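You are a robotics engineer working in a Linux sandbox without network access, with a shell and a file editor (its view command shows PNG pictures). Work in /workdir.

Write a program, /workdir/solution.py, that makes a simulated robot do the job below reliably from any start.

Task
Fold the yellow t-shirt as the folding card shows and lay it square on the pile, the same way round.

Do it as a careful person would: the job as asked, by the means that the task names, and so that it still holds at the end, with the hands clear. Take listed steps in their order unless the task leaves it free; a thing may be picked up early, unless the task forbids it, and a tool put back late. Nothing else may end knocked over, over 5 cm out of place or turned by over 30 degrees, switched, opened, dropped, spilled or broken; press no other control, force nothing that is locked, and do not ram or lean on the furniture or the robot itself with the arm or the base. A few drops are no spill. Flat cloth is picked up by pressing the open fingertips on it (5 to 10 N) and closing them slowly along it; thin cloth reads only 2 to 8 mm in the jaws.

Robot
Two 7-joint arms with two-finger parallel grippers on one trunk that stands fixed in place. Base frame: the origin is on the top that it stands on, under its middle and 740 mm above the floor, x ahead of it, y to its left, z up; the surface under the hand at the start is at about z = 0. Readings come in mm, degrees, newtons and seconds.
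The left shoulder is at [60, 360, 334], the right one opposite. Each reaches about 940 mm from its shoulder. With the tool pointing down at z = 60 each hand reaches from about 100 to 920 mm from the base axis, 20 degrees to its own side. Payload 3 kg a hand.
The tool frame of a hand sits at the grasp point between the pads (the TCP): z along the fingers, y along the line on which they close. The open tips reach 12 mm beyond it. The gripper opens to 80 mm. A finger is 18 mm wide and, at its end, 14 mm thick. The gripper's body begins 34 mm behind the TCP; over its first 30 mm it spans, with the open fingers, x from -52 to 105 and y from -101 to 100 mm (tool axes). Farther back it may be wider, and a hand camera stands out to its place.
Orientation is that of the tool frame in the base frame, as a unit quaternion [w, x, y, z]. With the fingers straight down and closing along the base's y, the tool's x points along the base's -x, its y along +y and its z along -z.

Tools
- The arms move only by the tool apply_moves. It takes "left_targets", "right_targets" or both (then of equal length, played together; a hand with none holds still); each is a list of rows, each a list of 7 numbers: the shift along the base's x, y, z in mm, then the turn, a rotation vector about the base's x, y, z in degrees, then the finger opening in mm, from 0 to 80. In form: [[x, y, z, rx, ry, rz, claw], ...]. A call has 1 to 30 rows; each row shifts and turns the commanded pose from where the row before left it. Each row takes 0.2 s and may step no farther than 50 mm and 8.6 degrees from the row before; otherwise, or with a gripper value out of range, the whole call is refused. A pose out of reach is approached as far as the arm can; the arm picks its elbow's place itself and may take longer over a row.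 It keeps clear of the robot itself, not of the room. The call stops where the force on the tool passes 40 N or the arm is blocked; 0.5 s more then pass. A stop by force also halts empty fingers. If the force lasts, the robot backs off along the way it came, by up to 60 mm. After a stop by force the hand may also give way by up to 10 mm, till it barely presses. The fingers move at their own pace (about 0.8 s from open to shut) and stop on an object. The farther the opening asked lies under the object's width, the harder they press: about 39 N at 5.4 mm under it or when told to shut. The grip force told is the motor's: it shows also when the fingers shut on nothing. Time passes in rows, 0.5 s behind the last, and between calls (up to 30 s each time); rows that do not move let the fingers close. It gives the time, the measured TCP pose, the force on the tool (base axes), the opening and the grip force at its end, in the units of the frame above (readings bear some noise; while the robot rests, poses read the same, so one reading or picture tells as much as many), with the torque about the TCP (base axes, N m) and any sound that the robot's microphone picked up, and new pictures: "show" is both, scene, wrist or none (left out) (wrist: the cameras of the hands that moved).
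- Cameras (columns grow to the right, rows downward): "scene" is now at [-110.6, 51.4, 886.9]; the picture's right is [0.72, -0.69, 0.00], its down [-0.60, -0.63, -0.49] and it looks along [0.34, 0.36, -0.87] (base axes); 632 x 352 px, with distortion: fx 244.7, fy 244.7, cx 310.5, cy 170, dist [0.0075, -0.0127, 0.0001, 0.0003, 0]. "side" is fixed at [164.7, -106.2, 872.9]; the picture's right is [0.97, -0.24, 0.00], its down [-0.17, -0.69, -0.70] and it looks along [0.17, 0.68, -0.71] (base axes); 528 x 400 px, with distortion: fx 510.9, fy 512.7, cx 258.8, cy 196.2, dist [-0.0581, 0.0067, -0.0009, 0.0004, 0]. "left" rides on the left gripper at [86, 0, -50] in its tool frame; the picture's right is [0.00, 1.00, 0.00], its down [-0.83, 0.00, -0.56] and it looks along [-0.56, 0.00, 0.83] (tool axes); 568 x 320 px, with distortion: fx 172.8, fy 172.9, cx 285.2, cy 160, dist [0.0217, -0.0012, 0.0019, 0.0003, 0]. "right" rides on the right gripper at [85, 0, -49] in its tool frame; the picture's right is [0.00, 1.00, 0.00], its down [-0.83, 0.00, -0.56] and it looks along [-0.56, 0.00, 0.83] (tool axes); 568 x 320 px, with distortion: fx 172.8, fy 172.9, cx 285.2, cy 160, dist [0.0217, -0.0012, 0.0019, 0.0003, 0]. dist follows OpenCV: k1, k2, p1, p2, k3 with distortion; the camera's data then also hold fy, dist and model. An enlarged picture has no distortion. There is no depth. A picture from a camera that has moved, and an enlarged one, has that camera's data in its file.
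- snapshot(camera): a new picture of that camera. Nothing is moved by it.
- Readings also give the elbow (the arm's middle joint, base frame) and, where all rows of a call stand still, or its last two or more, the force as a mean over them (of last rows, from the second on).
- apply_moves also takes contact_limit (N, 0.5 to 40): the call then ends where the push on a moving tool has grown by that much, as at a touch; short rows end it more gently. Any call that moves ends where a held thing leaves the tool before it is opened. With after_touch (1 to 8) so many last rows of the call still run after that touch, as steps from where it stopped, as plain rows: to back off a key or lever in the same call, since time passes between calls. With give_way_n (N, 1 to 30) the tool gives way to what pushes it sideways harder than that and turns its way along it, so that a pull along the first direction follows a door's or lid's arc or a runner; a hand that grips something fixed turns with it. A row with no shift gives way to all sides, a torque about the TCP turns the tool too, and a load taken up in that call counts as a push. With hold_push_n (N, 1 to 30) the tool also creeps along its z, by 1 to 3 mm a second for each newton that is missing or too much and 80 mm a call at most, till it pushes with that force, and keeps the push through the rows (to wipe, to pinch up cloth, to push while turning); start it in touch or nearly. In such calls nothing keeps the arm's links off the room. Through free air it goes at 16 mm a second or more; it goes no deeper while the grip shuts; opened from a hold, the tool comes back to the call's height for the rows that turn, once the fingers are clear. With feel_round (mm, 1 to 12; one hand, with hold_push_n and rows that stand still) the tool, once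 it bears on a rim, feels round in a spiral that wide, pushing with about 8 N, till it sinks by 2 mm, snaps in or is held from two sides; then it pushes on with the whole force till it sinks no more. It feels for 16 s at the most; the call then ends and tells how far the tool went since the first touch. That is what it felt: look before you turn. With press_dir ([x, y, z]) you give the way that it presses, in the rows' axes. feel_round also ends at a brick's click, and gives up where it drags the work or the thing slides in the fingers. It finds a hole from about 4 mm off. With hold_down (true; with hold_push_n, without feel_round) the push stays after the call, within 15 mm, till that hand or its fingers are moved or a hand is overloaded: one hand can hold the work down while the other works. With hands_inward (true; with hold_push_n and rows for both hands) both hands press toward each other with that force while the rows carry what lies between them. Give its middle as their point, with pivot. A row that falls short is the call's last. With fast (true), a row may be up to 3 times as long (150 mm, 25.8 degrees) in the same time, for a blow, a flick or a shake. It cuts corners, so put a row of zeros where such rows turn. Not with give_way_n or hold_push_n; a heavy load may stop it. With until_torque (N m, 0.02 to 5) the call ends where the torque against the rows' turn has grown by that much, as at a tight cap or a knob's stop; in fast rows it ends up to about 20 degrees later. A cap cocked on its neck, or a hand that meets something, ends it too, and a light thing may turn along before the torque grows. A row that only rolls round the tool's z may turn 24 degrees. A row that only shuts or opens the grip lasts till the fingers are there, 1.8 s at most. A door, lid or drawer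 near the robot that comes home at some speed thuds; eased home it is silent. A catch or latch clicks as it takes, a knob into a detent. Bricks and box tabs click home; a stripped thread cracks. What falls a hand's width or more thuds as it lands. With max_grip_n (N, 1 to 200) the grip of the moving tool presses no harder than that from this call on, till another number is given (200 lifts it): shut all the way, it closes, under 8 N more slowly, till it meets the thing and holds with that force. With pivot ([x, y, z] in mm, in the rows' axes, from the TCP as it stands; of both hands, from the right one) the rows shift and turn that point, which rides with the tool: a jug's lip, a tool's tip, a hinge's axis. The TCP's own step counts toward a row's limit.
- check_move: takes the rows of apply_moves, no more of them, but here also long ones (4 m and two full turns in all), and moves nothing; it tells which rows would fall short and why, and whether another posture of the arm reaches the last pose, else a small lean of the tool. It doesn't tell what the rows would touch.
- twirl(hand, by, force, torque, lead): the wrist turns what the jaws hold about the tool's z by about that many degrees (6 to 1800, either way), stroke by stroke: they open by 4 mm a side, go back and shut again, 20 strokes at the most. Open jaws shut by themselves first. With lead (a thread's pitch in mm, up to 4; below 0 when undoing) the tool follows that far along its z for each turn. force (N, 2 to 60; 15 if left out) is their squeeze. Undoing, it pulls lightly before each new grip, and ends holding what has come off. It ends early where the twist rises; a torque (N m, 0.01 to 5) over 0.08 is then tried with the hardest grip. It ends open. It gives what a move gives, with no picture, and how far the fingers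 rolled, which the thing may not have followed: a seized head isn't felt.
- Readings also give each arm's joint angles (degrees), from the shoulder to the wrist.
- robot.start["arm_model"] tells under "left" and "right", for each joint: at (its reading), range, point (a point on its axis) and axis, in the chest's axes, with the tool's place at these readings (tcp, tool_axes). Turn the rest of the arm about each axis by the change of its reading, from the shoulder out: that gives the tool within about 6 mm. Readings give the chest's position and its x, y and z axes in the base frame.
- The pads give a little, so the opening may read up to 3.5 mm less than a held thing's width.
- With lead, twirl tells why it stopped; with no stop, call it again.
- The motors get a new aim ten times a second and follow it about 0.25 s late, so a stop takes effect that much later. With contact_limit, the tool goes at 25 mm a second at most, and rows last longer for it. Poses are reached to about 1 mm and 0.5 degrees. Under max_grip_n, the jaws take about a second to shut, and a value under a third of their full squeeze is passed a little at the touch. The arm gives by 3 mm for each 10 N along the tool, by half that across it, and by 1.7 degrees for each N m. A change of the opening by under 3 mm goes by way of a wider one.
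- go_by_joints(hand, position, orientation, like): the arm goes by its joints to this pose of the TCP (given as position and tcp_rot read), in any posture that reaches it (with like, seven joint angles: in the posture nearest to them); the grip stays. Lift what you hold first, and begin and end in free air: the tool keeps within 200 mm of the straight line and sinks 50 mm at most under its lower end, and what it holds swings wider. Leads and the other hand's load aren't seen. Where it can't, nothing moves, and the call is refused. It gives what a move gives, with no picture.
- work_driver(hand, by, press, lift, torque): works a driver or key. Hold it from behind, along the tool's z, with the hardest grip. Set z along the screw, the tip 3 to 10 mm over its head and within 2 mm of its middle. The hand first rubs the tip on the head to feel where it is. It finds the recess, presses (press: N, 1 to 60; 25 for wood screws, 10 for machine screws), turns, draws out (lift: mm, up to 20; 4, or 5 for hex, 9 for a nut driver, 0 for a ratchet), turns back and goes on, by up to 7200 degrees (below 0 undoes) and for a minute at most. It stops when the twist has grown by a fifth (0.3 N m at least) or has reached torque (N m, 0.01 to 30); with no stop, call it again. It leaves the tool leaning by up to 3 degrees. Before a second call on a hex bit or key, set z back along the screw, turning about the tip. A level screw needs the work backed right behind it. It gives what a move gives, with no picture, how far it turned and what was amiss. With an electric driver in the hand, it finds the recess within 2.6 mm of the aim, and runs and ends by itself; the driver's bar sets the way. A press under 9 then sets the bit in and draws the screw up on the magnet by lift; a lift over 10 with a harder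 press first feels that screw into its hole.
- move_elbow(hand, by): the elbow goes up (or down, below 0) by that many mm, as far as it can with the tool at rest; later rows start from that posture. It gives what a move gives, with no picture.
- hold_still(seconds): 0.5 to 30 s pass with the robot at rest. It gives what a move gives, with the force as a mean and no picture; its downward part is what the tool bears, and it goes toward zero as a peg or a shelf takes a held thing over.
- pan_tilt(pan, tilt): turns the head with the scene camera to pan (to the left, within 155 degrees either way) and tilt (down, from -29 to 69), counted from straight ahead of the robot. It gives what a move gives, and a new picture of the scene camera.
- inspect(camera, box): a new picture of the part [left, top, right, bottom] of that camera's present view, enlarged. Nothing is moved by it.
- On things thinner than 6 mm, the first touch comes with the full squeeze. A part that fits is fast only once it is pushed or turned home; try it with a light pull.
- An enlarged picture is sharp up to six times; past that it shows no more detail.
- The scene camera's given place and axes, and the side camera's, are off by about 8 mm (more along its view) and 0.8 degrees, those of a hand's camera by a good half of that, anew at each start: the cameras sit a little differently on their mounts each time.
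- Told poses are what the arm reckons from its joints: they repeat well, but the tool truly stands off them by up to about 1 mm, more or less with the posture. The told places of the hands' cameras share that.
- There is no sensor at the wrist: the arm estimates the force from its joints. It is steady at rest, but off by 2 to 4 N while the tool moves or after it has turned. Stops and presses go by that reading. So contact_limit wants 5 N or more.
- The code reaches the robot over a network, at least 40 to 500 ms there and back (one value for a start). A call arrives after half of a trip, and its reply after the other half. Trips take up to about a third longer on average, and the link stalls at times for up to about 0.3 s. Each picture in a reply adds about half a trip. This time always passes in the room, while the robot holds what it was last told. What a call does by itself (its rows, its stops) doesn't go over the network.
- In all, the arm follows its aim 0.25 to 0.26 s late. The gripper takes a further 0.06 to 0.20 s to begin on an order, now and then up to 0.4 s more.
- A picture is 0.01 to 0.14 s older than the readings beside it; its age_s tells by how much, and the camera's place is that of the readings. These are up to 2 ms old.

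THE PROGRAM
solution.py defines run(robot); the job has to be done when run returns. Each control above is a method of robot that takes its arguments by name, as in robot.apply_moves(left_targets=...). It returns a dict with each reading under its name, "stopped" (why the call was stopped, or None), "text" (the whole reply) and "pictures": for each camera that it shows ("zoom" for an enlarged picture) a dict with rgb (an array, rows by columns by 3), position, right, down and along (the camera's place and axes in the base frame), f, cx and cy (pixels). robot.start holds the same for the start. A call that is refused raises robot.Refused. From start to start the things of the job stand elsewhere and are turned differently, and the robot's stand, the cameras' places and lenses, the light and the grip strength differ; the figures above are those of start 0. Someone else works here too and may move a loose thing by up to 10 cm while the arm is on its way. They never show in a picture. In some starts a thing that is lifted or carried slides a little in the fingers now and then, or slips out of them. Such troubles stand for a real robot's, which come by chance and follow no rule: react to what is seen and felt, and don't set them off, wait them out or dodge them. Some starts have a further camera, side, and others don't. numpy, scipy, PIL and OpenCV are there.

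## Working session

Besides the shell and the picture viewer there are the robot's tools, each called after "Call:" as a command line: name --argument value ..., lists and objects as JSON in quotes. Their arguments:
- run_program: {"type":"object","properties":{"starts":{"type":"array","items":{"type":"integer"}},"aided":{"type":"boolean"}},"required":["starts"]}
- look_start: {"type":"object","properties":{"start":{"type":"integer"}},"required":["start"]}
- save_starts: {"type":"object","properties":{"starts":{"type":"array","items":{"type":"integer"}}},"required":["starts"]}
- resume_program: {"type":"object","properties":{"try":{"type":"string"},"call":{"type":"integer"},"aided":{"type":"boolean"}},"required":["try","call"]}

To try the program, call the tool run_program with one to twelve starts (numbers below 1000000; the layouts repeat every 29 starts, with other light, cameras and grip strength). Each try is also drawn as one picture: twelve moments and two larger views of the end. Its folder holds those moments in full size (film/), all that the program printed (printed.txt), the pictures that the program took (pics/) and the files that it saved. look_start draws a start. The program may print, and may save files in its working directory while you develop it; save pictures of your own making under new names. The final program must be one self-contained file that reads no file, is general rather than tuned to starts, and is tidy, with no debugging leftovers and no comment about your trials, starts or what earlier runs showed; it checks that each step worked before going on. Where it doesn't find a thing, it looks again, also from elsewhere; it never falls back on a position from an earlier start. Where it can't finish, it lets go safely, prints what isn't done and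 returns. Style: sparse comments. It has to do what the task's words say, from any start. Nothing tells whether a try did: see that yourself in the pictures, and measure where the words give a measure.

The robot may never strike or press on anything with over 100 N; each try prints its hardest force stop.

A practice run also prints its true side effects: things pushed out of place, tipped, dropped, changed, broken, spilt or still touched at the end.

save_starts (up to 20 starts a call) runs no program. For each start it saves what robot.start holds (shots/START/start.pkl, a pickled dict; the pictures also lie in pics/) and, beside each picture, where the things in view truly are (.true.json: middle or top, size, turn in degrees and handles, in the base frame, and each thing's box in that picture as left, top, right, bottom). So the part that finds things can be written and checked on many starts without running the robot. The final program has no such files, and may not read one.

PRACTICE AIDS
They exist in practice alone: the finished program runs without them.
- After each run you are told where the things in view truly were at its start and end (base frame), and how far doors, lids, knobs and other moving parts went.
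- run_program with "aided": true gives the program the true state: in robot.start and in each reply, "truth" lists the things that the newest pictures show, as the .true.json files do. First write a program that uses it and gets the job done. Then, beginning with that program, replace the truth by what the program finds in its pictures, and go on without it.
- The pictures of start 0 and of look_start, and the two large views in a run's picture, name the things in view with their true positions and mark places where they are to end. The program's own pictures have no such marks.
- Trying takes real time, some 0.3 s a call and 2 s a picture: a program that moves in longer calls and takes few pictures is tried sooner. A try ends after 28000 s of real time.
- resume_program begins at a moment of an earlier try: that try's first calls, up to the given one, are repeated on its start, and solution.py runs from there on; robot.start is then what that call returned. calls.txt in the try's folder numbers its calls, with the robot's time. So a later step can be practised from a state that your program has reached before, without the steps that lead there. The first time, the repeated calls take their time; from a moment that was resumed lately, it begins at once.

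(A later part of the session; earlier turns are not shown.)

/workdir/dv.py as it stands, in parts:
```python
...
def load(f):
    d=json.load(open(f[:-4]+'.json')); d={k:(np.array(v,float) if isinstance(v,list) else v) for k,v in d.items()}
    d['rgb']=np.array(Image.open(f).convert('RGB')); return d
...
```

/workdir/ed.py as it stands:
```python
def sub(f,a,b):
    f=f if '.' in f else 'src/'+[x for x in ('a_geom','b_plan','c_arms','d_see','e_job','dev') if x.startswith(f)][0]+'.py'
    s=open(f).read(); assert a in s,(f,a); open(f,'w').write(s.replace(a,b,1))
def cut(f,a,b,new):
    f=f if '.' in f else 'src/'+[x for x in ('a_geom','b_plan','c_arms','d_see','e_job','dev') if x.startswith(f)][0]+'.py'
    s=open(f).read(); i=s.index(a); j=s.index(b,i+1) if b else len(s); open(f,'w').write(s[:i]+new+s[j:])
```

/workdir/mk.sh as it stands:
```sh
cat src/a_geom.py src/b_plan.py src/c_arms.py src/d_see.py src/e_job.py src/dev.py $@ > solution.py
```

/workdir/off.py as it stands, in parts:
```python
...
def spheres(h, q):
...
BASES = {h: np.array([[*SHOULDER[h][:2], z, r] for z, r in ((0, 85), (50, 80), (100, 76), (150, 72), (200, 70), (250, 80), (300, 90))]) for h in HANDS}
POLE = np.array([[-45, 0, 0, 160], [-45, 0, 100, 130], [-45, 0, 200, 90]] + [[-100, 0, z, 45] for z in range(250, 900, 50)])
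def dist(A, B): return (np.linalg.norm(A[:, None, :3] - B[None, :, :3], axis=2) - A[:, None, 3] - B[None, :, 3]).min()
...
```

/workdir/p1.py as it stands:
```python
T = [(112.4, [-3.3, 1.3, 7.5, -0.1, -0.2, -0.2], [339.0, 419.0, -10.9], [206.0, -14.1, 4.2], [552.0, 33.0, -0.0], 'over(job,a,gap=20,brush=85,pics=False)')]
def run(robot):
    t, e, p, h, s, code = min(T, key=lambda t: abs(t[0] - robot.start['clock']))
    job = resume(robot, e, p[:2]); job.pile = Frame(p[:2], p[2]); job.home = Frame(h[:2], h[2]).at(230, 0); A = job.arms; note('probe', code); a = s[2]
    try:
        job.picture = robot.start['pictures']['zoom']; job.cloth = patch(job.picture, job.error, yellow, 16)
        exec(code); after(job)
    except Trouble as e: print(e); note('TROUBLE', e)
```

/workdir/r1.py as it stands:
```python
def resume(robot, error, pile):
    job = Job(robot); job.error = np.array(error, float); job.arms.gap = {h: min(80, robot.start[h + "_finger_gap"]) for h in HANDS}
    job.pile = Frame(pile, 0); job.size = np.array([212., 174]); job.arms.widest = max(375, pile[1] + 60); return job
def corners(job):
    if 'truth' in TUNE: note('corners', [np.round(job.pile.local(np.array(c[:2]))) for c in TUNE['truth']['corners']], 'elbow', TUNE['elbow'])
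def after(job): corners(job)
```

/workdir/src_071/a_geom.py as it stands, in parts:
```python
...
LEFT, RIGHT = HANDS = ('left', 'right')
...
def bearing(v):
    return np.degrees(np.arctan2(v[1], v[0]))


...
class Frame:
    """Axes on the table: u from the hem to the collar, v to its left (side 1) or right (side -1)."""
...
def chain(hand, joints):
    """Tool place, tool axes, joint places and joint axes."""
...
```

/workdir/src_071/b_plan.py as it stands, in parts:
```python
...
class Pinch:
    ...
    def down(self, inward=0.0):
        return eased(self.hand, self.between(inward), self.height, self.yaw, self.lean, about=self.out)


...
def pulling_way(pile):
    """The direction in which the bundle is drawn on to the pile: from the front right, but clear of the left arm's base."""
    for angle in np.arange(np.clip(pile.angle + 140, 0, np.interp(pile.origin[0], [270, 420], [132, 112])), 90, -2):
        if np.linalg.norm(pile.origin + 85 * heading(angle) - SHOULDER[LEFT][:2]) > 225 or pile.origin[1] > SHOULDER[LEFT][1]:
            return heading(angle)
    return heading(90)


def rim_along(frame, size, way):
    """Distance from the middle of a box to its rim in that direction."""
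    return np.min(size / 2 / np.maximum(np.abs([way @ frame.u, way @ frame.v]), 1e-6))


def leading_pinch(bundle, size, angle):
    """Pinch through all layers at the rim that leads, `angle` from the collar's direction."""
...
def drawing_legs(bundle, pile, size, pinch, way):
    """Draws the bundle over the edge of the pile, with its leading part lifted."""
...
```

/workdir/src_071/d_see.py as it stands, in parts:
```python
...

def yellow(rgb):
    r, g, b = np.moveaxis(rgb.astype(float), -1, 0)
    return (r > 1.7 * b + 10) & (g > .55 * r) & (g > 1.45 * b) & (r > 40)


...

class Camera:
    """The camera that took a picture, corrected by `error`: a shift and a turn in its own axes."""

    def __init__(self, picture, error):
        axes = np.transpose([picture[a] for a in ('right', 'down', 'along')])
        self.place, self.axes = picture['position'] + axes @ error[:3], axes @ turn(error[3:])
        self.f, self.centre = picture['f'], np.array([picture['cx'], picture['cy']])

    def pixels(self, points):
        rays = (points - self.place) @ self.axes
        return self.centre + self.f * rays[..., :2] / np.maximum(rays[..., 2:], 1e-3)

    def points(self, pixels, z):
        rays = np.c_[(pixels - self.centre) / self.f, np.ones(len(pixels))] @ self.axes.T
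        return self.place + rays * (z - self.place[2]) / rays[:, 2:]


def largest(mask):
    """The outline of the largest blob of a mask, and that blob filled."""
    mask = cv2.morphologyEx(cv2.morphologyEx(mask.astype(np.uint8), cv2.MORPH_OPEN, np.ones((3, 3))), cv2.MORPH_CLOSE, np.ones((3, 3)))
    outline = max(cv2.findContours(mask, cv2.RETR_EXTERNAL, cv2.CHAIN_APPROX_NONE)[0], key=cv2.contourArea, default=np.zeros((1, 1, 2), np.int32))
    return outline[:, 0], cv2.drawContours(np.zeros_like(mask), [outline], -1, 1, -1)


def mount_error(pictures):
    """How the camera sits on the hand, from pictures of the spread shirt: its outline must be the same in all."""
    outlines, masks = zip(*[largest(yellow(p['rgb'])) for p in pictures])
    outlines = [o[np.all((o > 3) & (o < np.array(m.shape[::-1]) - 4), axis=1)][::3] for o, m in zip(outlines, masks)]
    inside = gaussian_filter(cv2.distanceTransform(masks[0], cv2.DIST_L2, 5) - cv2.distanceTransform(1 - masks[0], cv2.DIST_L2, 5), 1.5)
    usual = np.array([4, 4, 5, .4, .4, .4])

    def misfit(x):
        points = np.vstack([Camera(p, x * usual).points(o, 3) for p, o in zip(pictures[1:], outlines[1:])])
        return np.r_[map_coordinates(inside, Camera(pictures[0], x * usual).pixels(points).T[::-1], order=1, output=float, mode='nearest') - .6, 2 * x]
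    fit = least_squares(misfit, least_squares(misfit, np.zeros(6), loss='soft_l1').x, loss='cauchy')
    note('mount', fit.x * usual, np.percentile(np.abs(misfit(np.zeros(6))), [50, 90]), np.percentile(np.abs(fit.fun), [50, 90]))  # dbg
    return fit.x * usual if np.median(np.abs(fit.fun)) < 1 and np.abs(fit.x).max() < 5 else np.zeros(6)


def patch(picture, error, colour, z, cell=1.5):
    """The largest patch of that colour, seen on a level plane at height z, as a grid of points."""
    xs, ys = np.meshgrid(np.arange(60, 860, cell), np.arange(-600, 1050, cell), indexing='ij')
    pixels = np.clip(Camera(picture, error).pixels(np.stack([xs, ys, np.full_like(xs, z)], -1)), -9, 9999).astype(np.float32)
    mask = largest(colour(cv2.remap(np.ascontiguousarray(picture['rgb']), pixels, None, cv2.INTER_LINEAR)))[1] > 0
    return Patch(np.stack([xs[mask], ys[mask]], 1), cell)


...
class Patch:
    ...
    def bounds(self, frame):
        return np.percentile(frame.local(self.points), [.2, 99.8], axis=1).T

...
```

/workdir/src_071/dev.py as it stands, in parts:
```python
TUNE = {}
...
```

```bash
cd /workdir && python - <<'E'
from ed import *
cut('d', "def yellow(rgb):", "class Camera:", '''def channels(picture):
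    """Red, green and blue, scaled so that the table, which fills most of the picture, is grey."""
    rgb = picture['rgb'] + 1.0
    return np.moveaxis(rgb / np.median(rgb / rgb[..., 1:2], axis=(0, 1)), -1, 0).astype(np.float32)


def yellow(r, g, b):
    return (r > 1.35 * b + 10) & (g > .62 * r) & (g > 1.25 * b) & (r > 36)


def red(r, g, b):
    return (r > 1.5 * g + 5) & (r > 1.15 * b) & (g < 1.25 * b + 5) & (r > 32)


''')
sub('d', "largest(yellow(p['rgb']))", "largest(yellow(*channels(p)))")
sub('d', "largest(colour(cv2.remap(np.ascontiguousarray(picture['rgb']), pixels, None, cv2.INTER_LINEAR)))[1] > 0", "largest(colour(*[cv2.remap(channel, pixels, None, cv2.INTER_LINEAR) for channel in channels(picture)]))[1] > 0")
E
cat vz.py | head -30; cat > wb2.py <<'E'
from vz import load
import glob, re, numpy as np
def mod(src):
    G={}; exec(''.join(open(f'{src}/{f}.py').read() for f in 'a_geom b_plan c_arms d_see'.split()),G); G['note']=lambda *a:None; return G
O,N=mod('src_071'),mod('src')
np.set_printoptions(precision=1, suppress=True, linewidth=200)
R=[]
for d in sorted(glob.glob('runs/0[67]1_start*')+glob.glob('runs/058_start*')):
    fs=sorted(glob.glob(d+'/pics/*zoom.png'))
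    if len(fs)<6: continue
    P=[load(f) for f in fs[:3]+fs[3:4]+fs[-1:]]; row=[]
    for G in (O,N):
        e=G['mount_error'](P[:3]); sh=G['patch'](P[0],e,G['yellow'],3); f=G['spread_frame'](sh); b=sh.bounds(f)
        try: pf,sz=G['pile_frame'](G['patch'](P[3],e,G['red'],35))
        except Exception: pf,sz=G['Frame']([0,0],0),[0,0]
        row+=[b[0,1],b[1,1]-b[1,0],*pf.origin,pf.angle,*sz]
    R.append(row); 
    if '481' in d: print(d,np.array(row))
R=np.array(R); ok=R[:,5]>190
print(R[ok].mean(0)); print(R[ok].std(0)); print((R[ok,7:]-R[ok,:7]).mean(0),(R[ok,7:]-R[ok,:7]).std(0))
E
python wb2.py
```

```text
import sys
from dv import *
def runs(run):
    return sorted(glob.glob(f'runs/{run}_start*'),key=lambda d:int(d.split('start')[1]))
def views(d):
    out=[]
    for f in sorted(glob.glob(d+'/pics/*zoom.png')):
        p=load(f)
        if p['along'][2]<-0.97 and p['position'][2]>300 and p['f']<1500: out.append(p)
    return out
if __name__=='__main__':
    ims=[];lab=[]
    box=eval(sys.argv[4]) if len(sys.argv)>4 else (170,690,-270,270,2.1)
    for d in runs(sys.argv[1]):
        v=views(d)
        for k in map(int,sys.argv[2].split(',')):
            ims.append(top(v[k],*box[:4],res=box[4],z=8,grid=0) if k<len(v) else np.zeros((9,9,3),np.uint8)); lab.append(d.split('start')[1]+':%d'%k)
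    sheet(ims,'pics/s.png',int(sys.argv[3]) if len(sys.argv)>3 else 6,labels=lab)
runs/071_start481 [434.5 487.  264.  187.3 -85.6 171.5 186.6 440.  492.6 268.1 189.7   0.5 211.9 175.2]
[438.7 491.1 283.9 529.1   8.2 211.6 173.8 440.2 492.7 284.  529.1   8.1 213.1 175.4]
[  1.2   1.4  46.1 184.7  18.8   1.    1.1   1.    1.1  46.1 184.6  18.8   0.7   0.7]
[ 1.5  1.6  0.   0.1 -0.1  1.5  1.6] [1.  1.1 0.2 0.3 0.1 1.  1. ]
```

```bash
cd /workdir && cat > al.py <<'E'
import glob,re,sys
R=[]
for run in sys.argv[1:]:
  for d in glob.glob(f'runs/{run}_start*'):
    try: L=open(d+'/log.txt').read().split('\n')
    except: continue
    num=lambda l:[float(x) for x in re.findall(r'-?\d+\.?\d*',l)]
    rd=[num(l) for l in L if l.startswith('ready')]; af=[num(l) for l in L if l.startswith('after')]; sh=[num(l) for l in L if l.startswith(' shut')]; pl=[num(l) for l in L if l.startswith('pile')]
    if not rd or not af: continue
    s=int(d.split('start')[1]); R.append((rd[-1][-1],run,s,s%29,pl[-1][:3],rd[-1][:5],sh[-1],af[-1]))
for r in sorted(R): print('a%3.0f'%r[0],r[1],r[2],'L%-2d'%r[3],'pile %3.0f %3.0f %3.0f'%tuple(r[4]),'ready ang %4.1f %3.0fx%3.0f'%tuple(r[5][2:]),'gap %.1f'%r[6][0],'| u %5.1f v %5.1f ang %5.1f  %3.0fx%3.0f  [%4.0f %4.0f] [%4.0f %4.0f]'%tuple(r[7]))
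E
python al.py 055 058 061 071; diff src_058/b_plan.py src_061/b_plan.py
```

```text
a 90 058 423 L17 pile 268 190   0 ready ang -2.3 209x187 gap 8.9 | u  -4.0 v  17.0 ang  -7.7  206x190  [-114  104] [ -85  118]
a 95 058 421 L15 pile 385 389  21 ready ang -1.7 212x189 gap 9.0 | u  -1.9 v  -1.0 ang  -3.4  211x190  [-109  106] [-101   96]
a 95 061 438 L3  pile 271 225  -5 ready ang  1.7 212x189 gap 7.8 | u -10.5 v  -0.9 ang  -2.3  208x183  [-117   92] [ -93   96]
a 95 071 467 L3  pile 269 226  -5 ready ang  1.5 212x180 gap 8.2 | u -10.5 v   6.3 ang  -7.9  214x181  [-124  100] [ -93  108]
a 97 055 384 L7  pile 272 840  35 ready ang  3.4 211x201 gap 6.3 | u  14.9 v -43.0 ang -34.0  223x247  [ -83  110] [-199  112]
a 97 061 442 L7  pile 274 837  34 ready ang  7.4 207x194 gap 7.0 | u  14.8 v -49.0 ang -38.0  228x240  [ -86  111] [-211  105]
a 97 071 471 L7  pile 270 838  35 ready ang  2.1 210x194 gap 7.0 | u  11.5 v -12.5 ang  13.3  201x206  [ -87  115] [-127  101]
a 99 058 428 L22 pile 337 397  24 ready ang -1.6 210x185 gap 8.1 | u  -5.8 v   4.5 ang  -3.1  214x185  [-114  102] [ -94   99]
a 99 061 443 L8  pile 420 393  13 ready ang -1.2 204x184 gap 8.0 | u   5.3 v   1.0 ang   4.4  208x184  [ -99  108] [ -96   97]
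a100 061 461 L26 pile 282 241 -10 ready ang  2.6 203x188 gap 8.1 | u -10.9 v  -0.7 ang  -4.4  204x191  [-116   94] [-100   99]
a103 058 410 L4  pile 289 453  27 ready ang  2.1 198x191 gap 7.9 | u  -9.8 v   0.5 ang  -5.7  210x183  [-120   99] [ -95  102]
a103 058 429 L23 pile 343 415  19 ready ang -0.5 210x192 gap 9.0 | u  -6.1 v  -1.2 ang  -6.3  210x195  [-114  104] [-104  102]
a103 071 468 L4  pile 287 453  27 ready ang -0.9 220x193 gap 7.2 | u -14.8 v  -5.2 ang  -9.1  214x192  [-130   94] [-104  102]
a104 058 422 L16 pile 337 372  19 ready ang -1.9 214x183 gap 8.2 | u  -7.8 v   7.0 ang  -3.6  216x184  [-118  102] [ -89  104]
a105 055 378 L1  pile 246 595  27 ready ang  1.3 219x189 gap 7.3 | u   8.8 v   3.6 ang   3.6  218x201  [ -99  120] [ -98  109]
a105 058 407 L1  pile 246 594  27 ready ang  2.3 211x182 gap 7.0 | u   1.0 v  -5.6 ang   1.4  208x194  [-102  105] [-105   98]
a105 061 436 L1  pile 246 596  27 ready ang  3.5 237x207 gap 7.4 | u  16.0 v -29.0 ang -39.0  226x229  [-113  122] [-164  108]
a105 071 465 L1  pile 246 596  27 ready ang  0.3 216x179 gap 6.7 | u   2.7 v  -5.7 ang   0.3  208x188  [-101  106] [-101   94]
a119 055 386 L9  pile 205 610  13 ready ang  3.0 219x187 gap 7.0 | u   5.7 v   0.5 ang   3.5  211x200  [-103  114] [-102  104]
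a119 055 390 L13 pile 348 373   2 ready ang  4.1 220x185 gap 8.7 | u  -2.6 v  -7.1 ang  -8.7  237x213  [-109  113] [-140  100]
a119 058 419 L13 pile 347 370   3 ready ang -0.8 215x186 gap 8.4 | u  -8.7 v   1.3 ang  -4.5  214x184  [-117  100] [ -97   98]
a120 058 415 L9  pile 207 611  12 ready ang -1.4 202x190 gap 8.4 | u   0.9 v  -4.2 ang   0.7  203x202  [-100  103] [-108  101]
a120 071 473 L9  pile 207 610  12 ready ang -1.4 215x180 gap 7.5 | u   2.9 v   0.5 ang   5.6  209x185  [-104  108] [ -99  102]
a124 061 435 L0  pile 272 784   8 ready ang  1.0 210x184 gap 9.5 | u   3.0 v   7.5 ang   5.4  208x197  [-105  112] [ -94  111]
a124 071 464 L0  pile 273 784   8 ready ang  0.9 216x185 gap 7.0 | u   2.9 v   6.2 ang   2.7  205x194  [-100  107] [ -93  105]
a126 055 388 L11 pile 343 393  -4 ready ang  1.2 220x190 gap 8.1 | u   2.1 v   0.5 ang   0.1  219x203  [-107  111] [-102  104]
a129 061 441 L6  pile 247 526   3 ready ang  0.3 210x185 gap 6.7 | u  -7.8 v  -5.6 ang  -2.4  206x187  [-111   97] [-100   93]
a130 071 470 L6  pile 248 525   2 ready ang -0.4 214x181 gap 7.0 | u -10.1 v  -5.0 ang  -2.5  217x179  [-121  101] [ -96   90]
a131 061 453 L18 pile 255 565   1 ready ang  0.8 211x184 gap 6.8 | u   0.5 v  -5.1 ang   2.2  209x195  [-105  107] [-104   96]
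a133 055 387 L10 pile 332 373  -9 ready ang  1.7 220x185 gap 8.0 | u  -4.1 v  -3.6 ang   0.3  213x185  [-111  103] [ -99   95]
a134 061 447 L12 pile 339 419 -11 ready ang -0.9 194x182 gap 7.8 | u   1.7 v  -0.9 ang   0.6  209x180  [-103  106] [ -91   90]
a136 061 462 L27 pile 261 513  -4 ready ang -1.9 209x187 gap 6.5 | u  -8.8 v  -6.0 ang  -2.2  211x180  [-114   97] [-100   86]
a136 071 491 L27 pile 259 513  -4 ready ang  0.2 217x176 gap 7.9 | u  -6.8 v  -1.3 ang   0.2  212x189  [-113   99] [ -99   95]
a140 061 456 L21 pile 259 604 -28 ready ang  0.7 200x183 gap 7.0 | u   2.9 v   6.2 ang   3.6  208x194  [-102  105] [ -92  106]
a140 061 460 L25 pile 296 488 -25 ready ang -1.1 206x184 gap 7.0 | u  -2.5 v  -5.5 ang  -3.8  206x183  [-104  103] [-100   89]
a140 071 466 L2  pile 341 396 -30 ready ang  0.5 212x186 gap 7.5 | u  -2.7 v  -1.9 ang   1.9  212x180  [-110  103] [ -93   94]
a140 071 485 L21 pile 259 604 -28 ready ang  0.2 210x179 gap 6.3 | u   4.3 v   5.3 ang   7.2  210x190  [-103  112] [ -92  107]
99,101c99,101
< def sliding_legs(start, goal, by, yaw, floor):
<     pressed = [pose(start + share * (goal - start), floor + 24, yaw + share * by) for share in np.linspace(0, 1, 7)]
<     return [{LEFT: station} for station in [eased(LEFT, start, 200, yaw), pose(start, floor + 70, yaw)] + pressed]
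---
> def sliding_legs(start, goal, by, yaw):
>     pressed = [pose(start + share * (goal - start), 24, yaw + share * by) for share in np.linspace(0, 1, 7)]
>     return [{LEFT: station} for station in [eased(LEFT, start, 200, yaw), pose(start, 70, yaw)] + pressed]
142c142
<     angle -= 8
---
>     angle -= np.interp(angle, [118, 130], [11, 7])
154c154,155
<     goal, yaw = goal + 14 * pile.v + (4 + 14 * way @ pile.u) * pile.u, pinch.yaw + nearest(pile.angle - bundle.angle, 0, 360)
---
>     goal += (4 + 14 * way @ pile.u) * pile.u + np.interp(-way @ pile.u, [0, .5], [9, 15]) * pile.v
>     yaw = pinch.yaw + nearest(pile.angle - bundle.angle, 0, 360)
```

```bash
cd /workdir && cat > al2.py <<'E'
import sys; sys.argv=['',*'058 061 071'.split()]
exec(open('al.py').read().split('for r in sorted')[0])
exec(''.join(open(f'src/{f}.py').read() for f in 'a_geom b_plan'.split())); TUNE={}
np.set_printoptions(precision=0, suppress=True, linewidth=200, formatter={'float':lambda x:'%4.0f'%x})
out=[]
for r in sorted(R):
    pile=Frame(r[4][:2],r[4][2]); way=pulling_way(pile); size=np.array([212.,174])
    ready=Frame(pile.origin - way * (2 * rim_along(pile, size, way) + 122), pile.angle)
    p=leading_pinch(ready,np.array(r[5][3:5]),bearing(way)-pile.angle); legs=drawing_legs(ready,pile,size,p,way)
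    f=lambda ax: np.array([ax[:2,2]@pile.u,ax[:2,2]@pile.v])*57
    L=[f(p.down(1)[1])]+[f(l[LEFT][1]) for l in legs]
    out.append((L[-1][0]-L[0][0],'a%3.0f %s %d L%-2d'%r[:4],*L[::1],'| u %5.1f v %5.1f ang %5.1f %3.0fx%3.0f'%tuple(r[7][:5])))
for o in sorted(out,key=lambda o:o[0]): print('%4.0f'%o[0],*o[1:])
E
python al2.py
```

```text
 -25 a100 061 461 L26 [  -0   -9] [   0    0] [ -12    2] [ -12    2] [ -21    3] [ -25    2] | u -10.9 v  -0.7 ang  -4.4 204x191
 -24 a 95 061 438 L3  [   0   -9] [   0    0] [ -11    4] [ -11    3] [ -23    5] [ -24    5] | u -10.5 v  -0.9 ang  -2.3 208x183
 -24 a 95 071 467 L3  [   0   -9] [   0    0] [ -11    4] [ -11    3] [ -22    6] [ -24    6] | u -10.5 v   6.3 ang  -7.9 214x181
 -23 a103 058 410 L4  [  -0   -9] [   0    0] [ -15    5] [ -15    4] [ -21    0] [ -23   -4] | u  -9.8 v   0.5 ang  -5.7 210x183
 -23 a103 071 468 L4  [  -0   -9] [   0    0] [ -15    5] [ -15    4] [ -23   -0] [ -23   -4] | u -14.8 v  -5.2 ang  -9.1 214x192
 -22 a 90 058 423 L17 [  -0   -9] [   0    0] [  -5    3] [  -5    2] [ -18    7] [ -22    7] | u  -4.0 v  17.0 ang  -7.7 206x190
 -19 a104 058 422 L16 [  -0   -9] [   0    0] [  -4    2] [  -5    2] [ -15    3] [ -19    2] | u  -7.8 v   7.0 ang  -3.6 216x184
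 -18 a 99 058 428 L22 [   0   -9] [   0    0] [  -5    3] [  -5    3] [ -15    3] [ -18    2] | u  -5.8 v   4.5 ang  -3.1 214x185
 -16 a134 061 447 L12 [   3   -8] [   0    0] [   0    0] [  -8   -2] [ -12   -7] [ -12  -10] | u   1.7 v  -0.9 ang   0.6 209x180
 -15 a119 058 419 L13 [   0   -9] [   0    0] [   0    0] [  -4    1] [ -14   -1] [ -15   -3] | u  -8.7 v   1.3 ang  -4.5 214x184
 -14 a103 058 429 L23 [  -0   -9] [   0    0] [  -4    1] [  -4    1] [ -12    1] [ -14   -1] | u  -6.1 v  -1.2 ang  -6.3 210x195
 -13 a136 071 491 L27 [   4   -8] [   0    0] [ -15   -5] [ -15  -10] [ -13  -15] [  -9  -15] | u  -6.8 v  -1.3 ang   0.2 212x189
 -13 a136 061 462 L27 [   4   -8] [   0    0] [ -13   -4] [ -15  -10] [ -12  -15] [  -9  -15] | u  -8.8 v  -6.0 ang  -2.2 211x180
 -12 a130 071 470 L6  [   2   -9] [   0    0] [ -17   -5] [ -17  -10] [ -14  -14] [ -10  -14] | u -10.1 v  -5.0 ang  -2.5 217x179
 -12 a129 061 441 L6  [   2   -9] [   0    0] [ -17   -5] [ -17  -10] [ -14  -14] [ -10  -14] | u  -7.8 v  -5.6 ang  -2.4 206x187
 -12 a140 071 466 L2  [   5   -7] [   0    0] [  -2   -1] [  -8   -5] [  -8   -9] [  -7  -10] | u  -2.7 v  -1.9 ang   1.9 212x180
  -9 a140 061 460 L25 [   5   -7] [   0    0] [ -12   -6] [  -9  -10] [  -6  -12] [  -3   -9] | u  -2.5 v  -5.5 ang  -3.8 206x183
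  -7 a131 061 453 L18 [   2   -9] [   0    0] [ -11   -5] [  -9   -7] [  -7   -9] [  -4   -7] | u   0.5 v  -5.1 ang   2.2 209x195
  -5 a140 061 456 L21 [   5   -7] [  -2   -1] [  -9  -13] [  -2   -6] [   0    0] [   0    0] | u   2.9 v   6.2 ang   3.6 208x194
  -5 a140 071 485 L21 [   5   -7] [  -2   -1] [  -9  -13] [  -2   -6] [   0    0] [   0    0] | u   4.3 v   5.3 ang   7.2 210x190
  -4 a 95 058 421 L15 [  -0   -9] [   0    0] [   0    0] [   0    0] [  -2    0] [  -4    0] | u  -1.9 v  -1.0 ang  -3.4 211x190
  -3 a105 071 465 L1  [  -0   -9] [   0    0] [ -12   -2] [  -8   -2] [  -7   -4] [  -3   -2] | u   2.7 v  -5.7 ang   0.3 208x188
  -3 a105 058 407 L1  [  -0   -9] [   0    0] [ -12   -2] [  -8   -2] [  -7   -4] [  -3   -2] | u   1.0 v  -5.6 ang   1.4 208x194
  -2 a120 071 473 L9  [   0   -9] [   0    0] [ -15   -9] [ -10   -7] [  -6   -8] [  -2   -3] | u   2.9 v   0.5 ang   5.6 209x185
  -2 a105 061 436 L1  [  -0   -9] [   0    0] [ -12   -2] [  -8   -2] [  -5   -3] [  -2   -1] | u  16.0 v -29.0 ang -39.0 226x229
  -1 a120 058 415 L9  [  -0   -9] [   0    0] [ -14   -8] [  -9   -7] [  -5   -6] [  -1   -2] | u   0.9 v  -4.2 ang   0.7 203x202
  -0 a124 061 435 L0  [   0   -9] [   0    0] [   0    0] [   0    0] [   0    0] [   0    0] | u   3.0 v   7.5 ang   5.4 208x197
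  -0 a124 071 464 L0  [   0   -9] [   0    0] [   0    0] [   0    0] [   0    0] [   0    0] | u   2.9 v   6.2 ang   2.7 205x194
  -0 a 97 071 471 L7  [   0   -9] [   0    0] [   0    0] [   0    0] [   0    0] [   0    0] | u  11.5 v -12.5 ang  13.3 201x206
  -0 a 99 061 443 L8  [   0   -9] [   0    0] [   0    0] [   0    0] [   0    0] [   0    0] | u   5.3 v   1.0 ang   4.4 208x184
   0 a 97 061 442 L7  [  -0   -9] [   0    0] [   0    0] [   0    0] [   0    0] [   0    0] | u  14.8 v -49.0 ang -38.0 228x240
```

```bash
cd /workdir && cat rb.py; cat h4.py; tail -32 runs/071_start467/calls.txt | tr '\n' ';'; cat runs/071_start467/log.txt
```

```text
# usage: rb.py extra.py 'RUNDIR stage code' ...  -> builds a batch of resume probes, told apart by the left hand's place
import sys,re,os,json,glob
T=[]
for a in sys.argv[2:]:
    d,st,code=a.split(' ',2); L=open(f'runs/{d}/log.txt').read(); k=-1; at={}
    for l in L.split('\n')[:-1]:
        w=l.split()[0]
        if w in('top','look'): k+=1
        elif '055' in d: k+={'mount':3}.get(w,w in 'pile half strip slid packet nearer bundle ready placed after'.split()); at[w]=k
        else: at[w]=k
    C=[l.split() for l in open(f'runs/{d}/calls.txt') if 'inspect' in l]; c=C[at[st]]
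    g=lambda n,m: [float(x) for x in re.sub(r'[\[\]]','',re.findall(n+r' (.*)',L)[-1]).split()[:m]]
    T.append(f"({c[1]}, {g('mount',6)}, {g('pile',3)}, {g('spread',3)}, {g(st,3) if st not in ('ready','slid','placed','after') else [0,0,0]}, {code!r})"); print(d,'call',c[0],c[1])
open('p1.py','w').write('T = ['+',\n'.join(T)+''']
def run(robot):
    t, e, p, h, s, code = min(T, key=lambda t: abs(t[0] - robot.start['clock']))
    job = resume(robot, e, p[:2]); job.pile = Frame(p[:2], p[2]); job.home = Frame(h[:2], h[2]).at(230, 0); A = job.arms; note('probe', code); a = s[2]
    try:
        job.picture = robot.start['pictures']['zoom']; job.cloth = patch(job.picture, job.error, yellow, 16)
        exec(code); after(job)
    except Trouble as e: print(e); note('TROUBLE', e)
''')
os.system(f'sh mk.sh r1.py {sys.argv[1]} p1.py')
S = []
def shots(job, name=''):
    from PIL import Image
    R = [job.robot.snapshot(camera=c) for c in HANDS]
    S.append(np.vstack([r['pictures'][c]['rgb'][90:, 130:440] for r, c in zip(R, HANDS)])); Image.fromarray(np.hstack(S)).save('s.png')
    for t in R[0].get('truth', []):
        if t['name'] == 'yellow t-shirt': note(name, job.arms.pose(LEFT)[0][::2], 'neck', t['neck'][::2], 'hem', [c[::2] for c in t['own_corners'][:2]], 'c', t['centre'][::2], [c[::2] for c in t['corners']])
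def over(job, angle, depth=71, lean=5, top=20, lead=45, zend=50, trail=15, brush=72, zb=45, gap=36, fwd=0, pics=True, push=10, mid=(55, 5, .55, .8)):
    A = job.arms; packet, (length, _) = box_frame(job.cloth, angle); P = shots if pics else lambda *a: None
    pinches = job.corners(packet, 1, 6, depth=depth, spare=8, height=22, lean=lean, push=push)
    h = length / 2 + np.mean([packet.local(p.spot)[0] for p in pinches]); far = h + lead
    legs = arch_legs(pinches, [-packet.u] * 2, [(0, 60, 0), (0, 130, 0), (5, h + top, 0), (mid[0], h + mid[1], 3), (mid[2] * far, mid[3] * h, 8),
                                          (far - 50, 85, .8 * trail), (far, zend, trail), (far + brush, zb, trail)])
    note('L', length, h, pinches[0].spot)
    job.take(pinches, legs); P(job, 'shut'); A.carry(legs[:3], 22); P(job, 'hang'); A.carry(legs[3:7], 22); P(job, 'down')
    A.gap.update(dict.fromkeys(HANDS, gap)); A.play({h: [[*(-fwd / 2 * packet.u), 0, 0, 0, 0, gap]] * 2 for h in HANDS})
    P(job, 'open'); A.move(legs[-1:], 14, 90); P(job, 'brush'); A.rise(HANDS, away=60 * packet.u)
    size = job.see_folded(packet.moved(-100, 0, 180), 18)
    note('bundle', job.frame.origin, job.frame.angle, size, np.diff(job.cloth.bounds(job.frame)).T); shots(job, 'end')
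83 166.8 s go_by_joints;84 166.9 s inspect;85 170.4 s go_by_joints;86 170.5 s inspect;87 175.4 s go_by_joints;88 177.0 s apply_moves;89 178.0 s apply_moves;90 179.0 s apply_moves;91 180.0 s apply_moves;92 181.0 s apply_moves;93 186.4 s apply_moves;94 187.5 s apply_moves;95 188.9 s apply_moves;96 191.5 s go_by_joints;97 191.6 s inspect;98 194.4 s go_by_joints;99 196.0 s apply_moves;100 197.0 s apply_moves;101 198.0 s apply_moves;102 200.0 s apply_moves;103 205.5 s apply_moves;104 206.3 s apply_moves;105 208.0 s apply_moves;106 209.1 s apply_moves;107 210.5 s apply_moves;108 213.5 s go_by_joints;109 215.1 s apply_moves;110 217.9 s apply_moves;111 220.7 s apply_moves;112 222.9 s apply_moves;113 225.7 s go_by_joints;114 225.8 s inspect;look -
look -
look -
mount [5.5 3.0 -2.1 -0.2 -0.1 0.1] [1.4 6.4] [0.3 0.8]
look -
pile [269 226] -4.9 [212 173]
spread [203 -114] 3.9 440 246 165 383 160186
 shut [4.4 3.1]
look -
half [246 -218] 3.8 450 [259 257 253] 336 336 collar 90
 shut [2.9 3.8]
look -
strip [459 -113] 3.3 [439 177] [[176 179 179 173 169]]
look -
slid [-5.1 0.4] -1.4 425 [[177 179 180 174 173]]
 back 0.0 aside 13.0
 shut [4.8 3.6]
look -
packet [589 -114] 1.6 [227 178] [[227 180]]
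 shut [6.7 8.6]
look -
bundle [472 -120] 183 [210 177] [[210 178]]
look -
pile [269 226] -4.8 [212 173]
look -
ready [1.9 0.6] 1.5 [212 180] [[212 181]] alpha 95
 shut [8.2]
look -
after [-10.5 6.3] -7.9 [214 181] [[-124 100] [-93 108]]
```

```bash
cd /workdir && python vs.py 071 471,500 half,strip,slid,packet,bundle,ready 6 260 full; cat runs/071_start500/log.txt | cut -c1-420 | head -24; grep '!!' runs/071_start471/log.txt runs/071_start464/log.txt
```

```text
look -
look -
look -
mount [-0.5 -0.8 3.3 -0.2 -0.2 0.0] [0.9 3.1] [0.3 0.8]
look -
pile [270 839] 35 [210 172]
spread [170 412] 3.3 437 244 164 381 158166
 shut [3.5 3.1]
look -
half [248 217] 85 443 [254 255 255] 319 339 collar 89
 shut [3.5 3.5]
look -
strip [358 423] 85 [431 170] [[167 172 171 165 162]]
look -
slid [-6.3 10.1] -7.5 410 [[167 173 171 168 162]]
 back 100 aside 13.0
!! [left hand out of reach, approached as far as the arm can: row 5 (row 5: the arm would meet the robot's body; short by 12.0 mm and 3.0 degrees)] [[329 469 53] [62 -43 -106 162 -74 46 -74]] [[303 327 40] [69 54 2.4 79 -3.0 46 -7.6]]
!! [left hand out of reach, approached as far as the arm can: row 1 (row 1: the arm would meet the robot's body; short by 17.0 mm and 5.0 degrees)] [[329 468 52] [62 -43 -106 162 -75 46 -74]] [[302 326 28] [69 56 2.0 79 -3.6 45 -7.0]]
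!! [left hand out of reach, approached as far as the arm can: row 1 (row 1: the arm would meet the robot's body; short by 18.0 mm and 5.0 degrees)] [[329 468 52] [62 -43 -106 162 -75 46 -74]] [[302 326 22] [70 56 1.5 79 -4.0 45 -6.4]]
!! [left hand out of reach, approached as far as the arm can: row 1 (row 1: the arm would meet the robot's body; short by 25.0 mm and 0.0 degrees)] [[329 468 52] [62 -43 -106 162 -75 46 -74]] [[302 326 46] [70 53 1.7 80 -4.1 46 -6.4]]
!! [left hand out of reach, approached as far as the arm can: row 1 (row 1: the arm would meet the robot's body; short by 25.0 mm and 0.0 degrees)] [[329 468 52] [62 -43 -106 162 -75 46 -74]] [[302 326 60] [69 52 1.8 81 -4.2 47 -6.5]]
!! [left hand out of reach, approached as far as the arm can: row 1 (row 1: the arm would meet the robot's body; short by 25.0 mm and 0.0 degrees)] [[329 468 52] [62 -43 -106 162 -75 46 -74]] [[302 326 65] [69 51 1.9 81 -4.2 48 -6.5]]
!! [left hand out of reach, approached as far as the arm can: row 1 (row 1: the arm would meet the robot's body; short by 35.0 mm and 1.0 degrees)] [[329 468 52] [62 -43 -106 162 -75 46 -74]] [[302 323 96] [68 48 2.8 83 -3.4 50 -7.4]]
!! [left hand out of reach, approached as far as the arm can: row 1 (row 1: the arm would meet the robot's body; short by 42.0 mm and 2.0 degrees)] [[329 468 52] [62 -43 -106 162 -75 46 -74]] [[302 316 128] [68 43 3.2 85 -3.4 51 -7.6]]
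runs/071_start471/log.txt:!! [left hand out of reach, approached as far as the arm can: row 3 (row 3: the arm would meet the robot's body; short by 17.0 mm and 3.0 degrees)] [[305 364 87] [-60 -57 92 174 85 59 -135]] [[400 -430 400] [-11.1 -39 -0.5 144 -0.3 74 -11.3]]
runs/071_start464/log.txt:!! [right hand out of reach, approached as far as the arm can: row 4 (row 4: the arm would meet the robot's body; short by 9.0 mm and 2.0 degrees)] [[237 445 40] [-131 55 69 163 -61 64 -84]] [[241 301 40] [60 46 15.1 103 5.8 21 -25]]
```

View /workdir/pics/s.png

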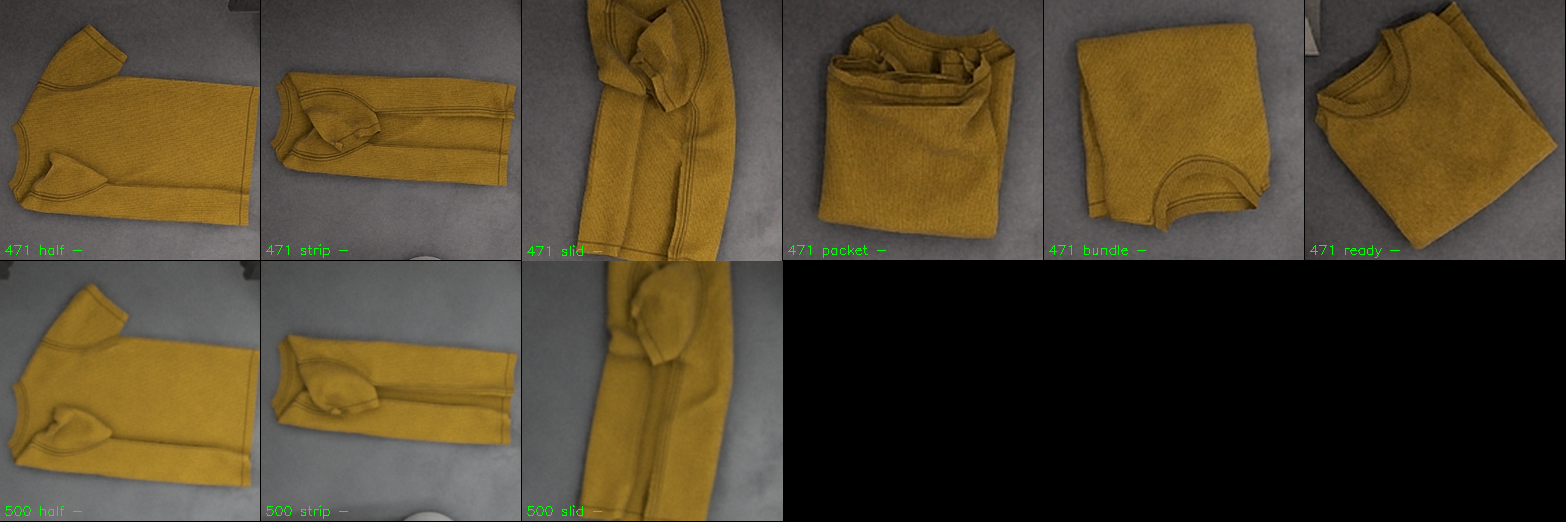

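```bash
cd /workdir && cat runs/*/log.txt runs/*/printed.txt 2>/dev/null | grep -o "row [0-9]*: [^;]*;" | sed 's/row [0-9]*: //' | sort | uniq -c; python - <<'E'
exec(open('off.py').read())
q=np.array([62,-43,-106,162,-74,46,-74.]); r=np.array([69,54,2.4,79,-3,46,-7.6])
p,R,P,A=chain(LEFT,q); print(p,R*57,P,sep='\n'); Sp=spheres(LEFT,q); Sr=spheres(RIGHT,r)
print('arms',dist(Sp,Sr),'pole',dist(Sp[2:],POLE),'own',dist(Sp[13:],BASES[LEFT]),dist(Sp[9:13],BASES[LEFT]))
d=np.linalg.norm(Sp[:,None,:3]-Sr[None,:,:3],axis=2)-Sp[:,None,3]-Sr[None,:,3]; i,j=np.unravel_index(d.argmin(),d.shape); print(i,j,Sp[i],Sr[j])
E
grep -h "robot's body" runs/*/log.txt | grep '^!! .left' | cut -c100-300 | awk '!s[substr($0,index($0,"[["),30)]++' | tail -20
```

```text
      1 joint 1 at its end (1 is at the shoulder);
      2 joint 1, 5 at its end (1 is at the shoulder);
      2 joint 1, 5, 6 at its end (1 is at the shoulder);
      3 joint 1, 6 at its end (1 is at the shoulder);
      6 joint 1, 7 at its end (1 is at the shoulder);
      3 joint 2, 4 at its end (1 is at the shoulder);
     15 joint 4 at its end (1 is at the shoulder);
      5 joint 5, 6 at its end (1 is at the shoulder);
      6 joint 6, 7 at its end (1 is at the shoulder);
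      4 joint 7 at its end (1 is at the shoulder);
      2 the arm can't take that pose from this posture;
      1 the arm is stretched;
     73 the arm would meet the other arm;
    164 the arm would meet the robot's body;
[326. 466.  52.]
[[ 10.  56.  -8.]
 [ 56. -11.  -4.]
 [ -6.  -7. -56.]]
[[ 60. 360. 334.]
 [ 60. 360. 334.]
 [-41. 550. 565.]
 [ 21. 602. 550.]
 [278. 522. 264.]
 [278. 522. 264.]
 [341. 474. 150.]]
arms 48.839198485414585 pole 354.7693216120306 own 135.50911530423252 122.14331529385396
12 12 [345. 476. 180.  52.] [300. 330. 176.  52.]
robot's body; short by 15.0 mm and 0.0 degrees)] [[341 348 81] [60 -9.0 -72 174 -43 12.1 -59]] [[333 194 69] [62 34 1.6 114 0.9 30 -28]]
robot's body; short by 25.0 mm and 0.0 degrees)] [[342 348 81] [60 -9.1 -72 174 -43 12.2 -59]] [[317 194 57] [64 35 1.3 114 0.1 29 -25]]
robot's body; short by 20.0 mm and 0.0 degrees)] [[341 348 81] [60 -9.1 -72 174 -43 12.2 -59]] [[309 195 48] [64 36 1.4 115 0.0 28 -25]]
robot's body; short by 15.0 mm and 0.0 degrees)] [[342 349 81] [61 -9.0 -72 174 -42 12.7 -60]] [[332 194 71] [62 33 1.7 114 0.8 30 -27]]
robot's body; short by 20.0 mm and 0.0 degrees)] [[342 349 81] [60 -9.0 -72 174 -42 12.8 -60]] [[308 195 48] [64 36 1.3 114 -0.2 29 -24]]
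robot's body; short by 9.0 mm and 0.0 degrees)] [[302 185 61] [144 96 -74 169 118 102 -98]] [[308 19.1 68] [42 16.7 13.4 146 0.2 18.5 -35]]
robot's body; short by 9.0 mm and 0.0 degrees)] [[327 304 74] [90 -20 -92 167 -46 33 -47]] [[323 150 66] [61 29 2.0 122 -5.8 28 -22]]
robot's body; short by 24.0 mm and 8.0 degrees)] [[322 303 65] [98 -20 -99 166 -46 34 -46]] [[324 156 41] [60 33 2.2 120 -6.7 26 -21]]
robot's body; short by 22.0 mm and 5.0 degrees)] [[337 412 62] [82 -12.6 -104 168 -38 23 -70]] [[355 260 41] [63 47 1.9 93 -4.9 39 -27]]
robot's body; short by 22.0 mm and 4.0 degrees)] [[343 423 62] [84 -11.5 -108 168 -38 19.7 -75]] [[346 266 41] [64 47 1.9 93 -5.1 39 -23]]
robot's body; short by 10.0 mm and 5.0 degrees)] [[335 410 56] [90 -11.1 -115 173 -21 6.9 -88]] [[352 260 46] [63 46 2.1 94 -5.6 39 -27]]
robot's body; short by 5.0 mm and 3.0 degrees)] [[335 410 50] [96 -12.9 -123 174 -22 3.5 -89]] [[351 260 45] [63 46 2.0 94 -5.0 39 -27]]
robot's body; short by 10.0 mm and 5.0 degrees)] [[334 410 56] [88 -11.5 -114 173 -21 7.7 -88]] [[351 260 45] [64 46 1.8 95 -4.7 38 -28]]
robot's body; short by 10.0 mm and 3.0 degrees)] [[339 409 55] [101 -8.6 -122 169 -33 15.7 -74]] [[347 259 46] [63 46 2.5 95 -5.6 39 -24]]
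robot's body; short by 17.0 mm and 3.0 degrees)] [[305 364 87] [-60 -57 92 174 85 59 -135]] [[400 -430 400] [-11.1 -39 -0.5 144 -0.3 74 -11.3]]
robot's body; short by 12.0 mm and 3.0 degrees)] [[329 469 53] [62 -43 -106 162 -74 46 -74]] [[303 327 40] [69 54 2.4 79 -3.0 46 -7.6]]
robot's body; short by 17.0 mm and 5.0 degrees)] [[329 468 52] [62 -43 -106 162 -75 46 -74]] [[302 326 28] [69 56 2.0 79 -3.6 45 -7.0]]
```

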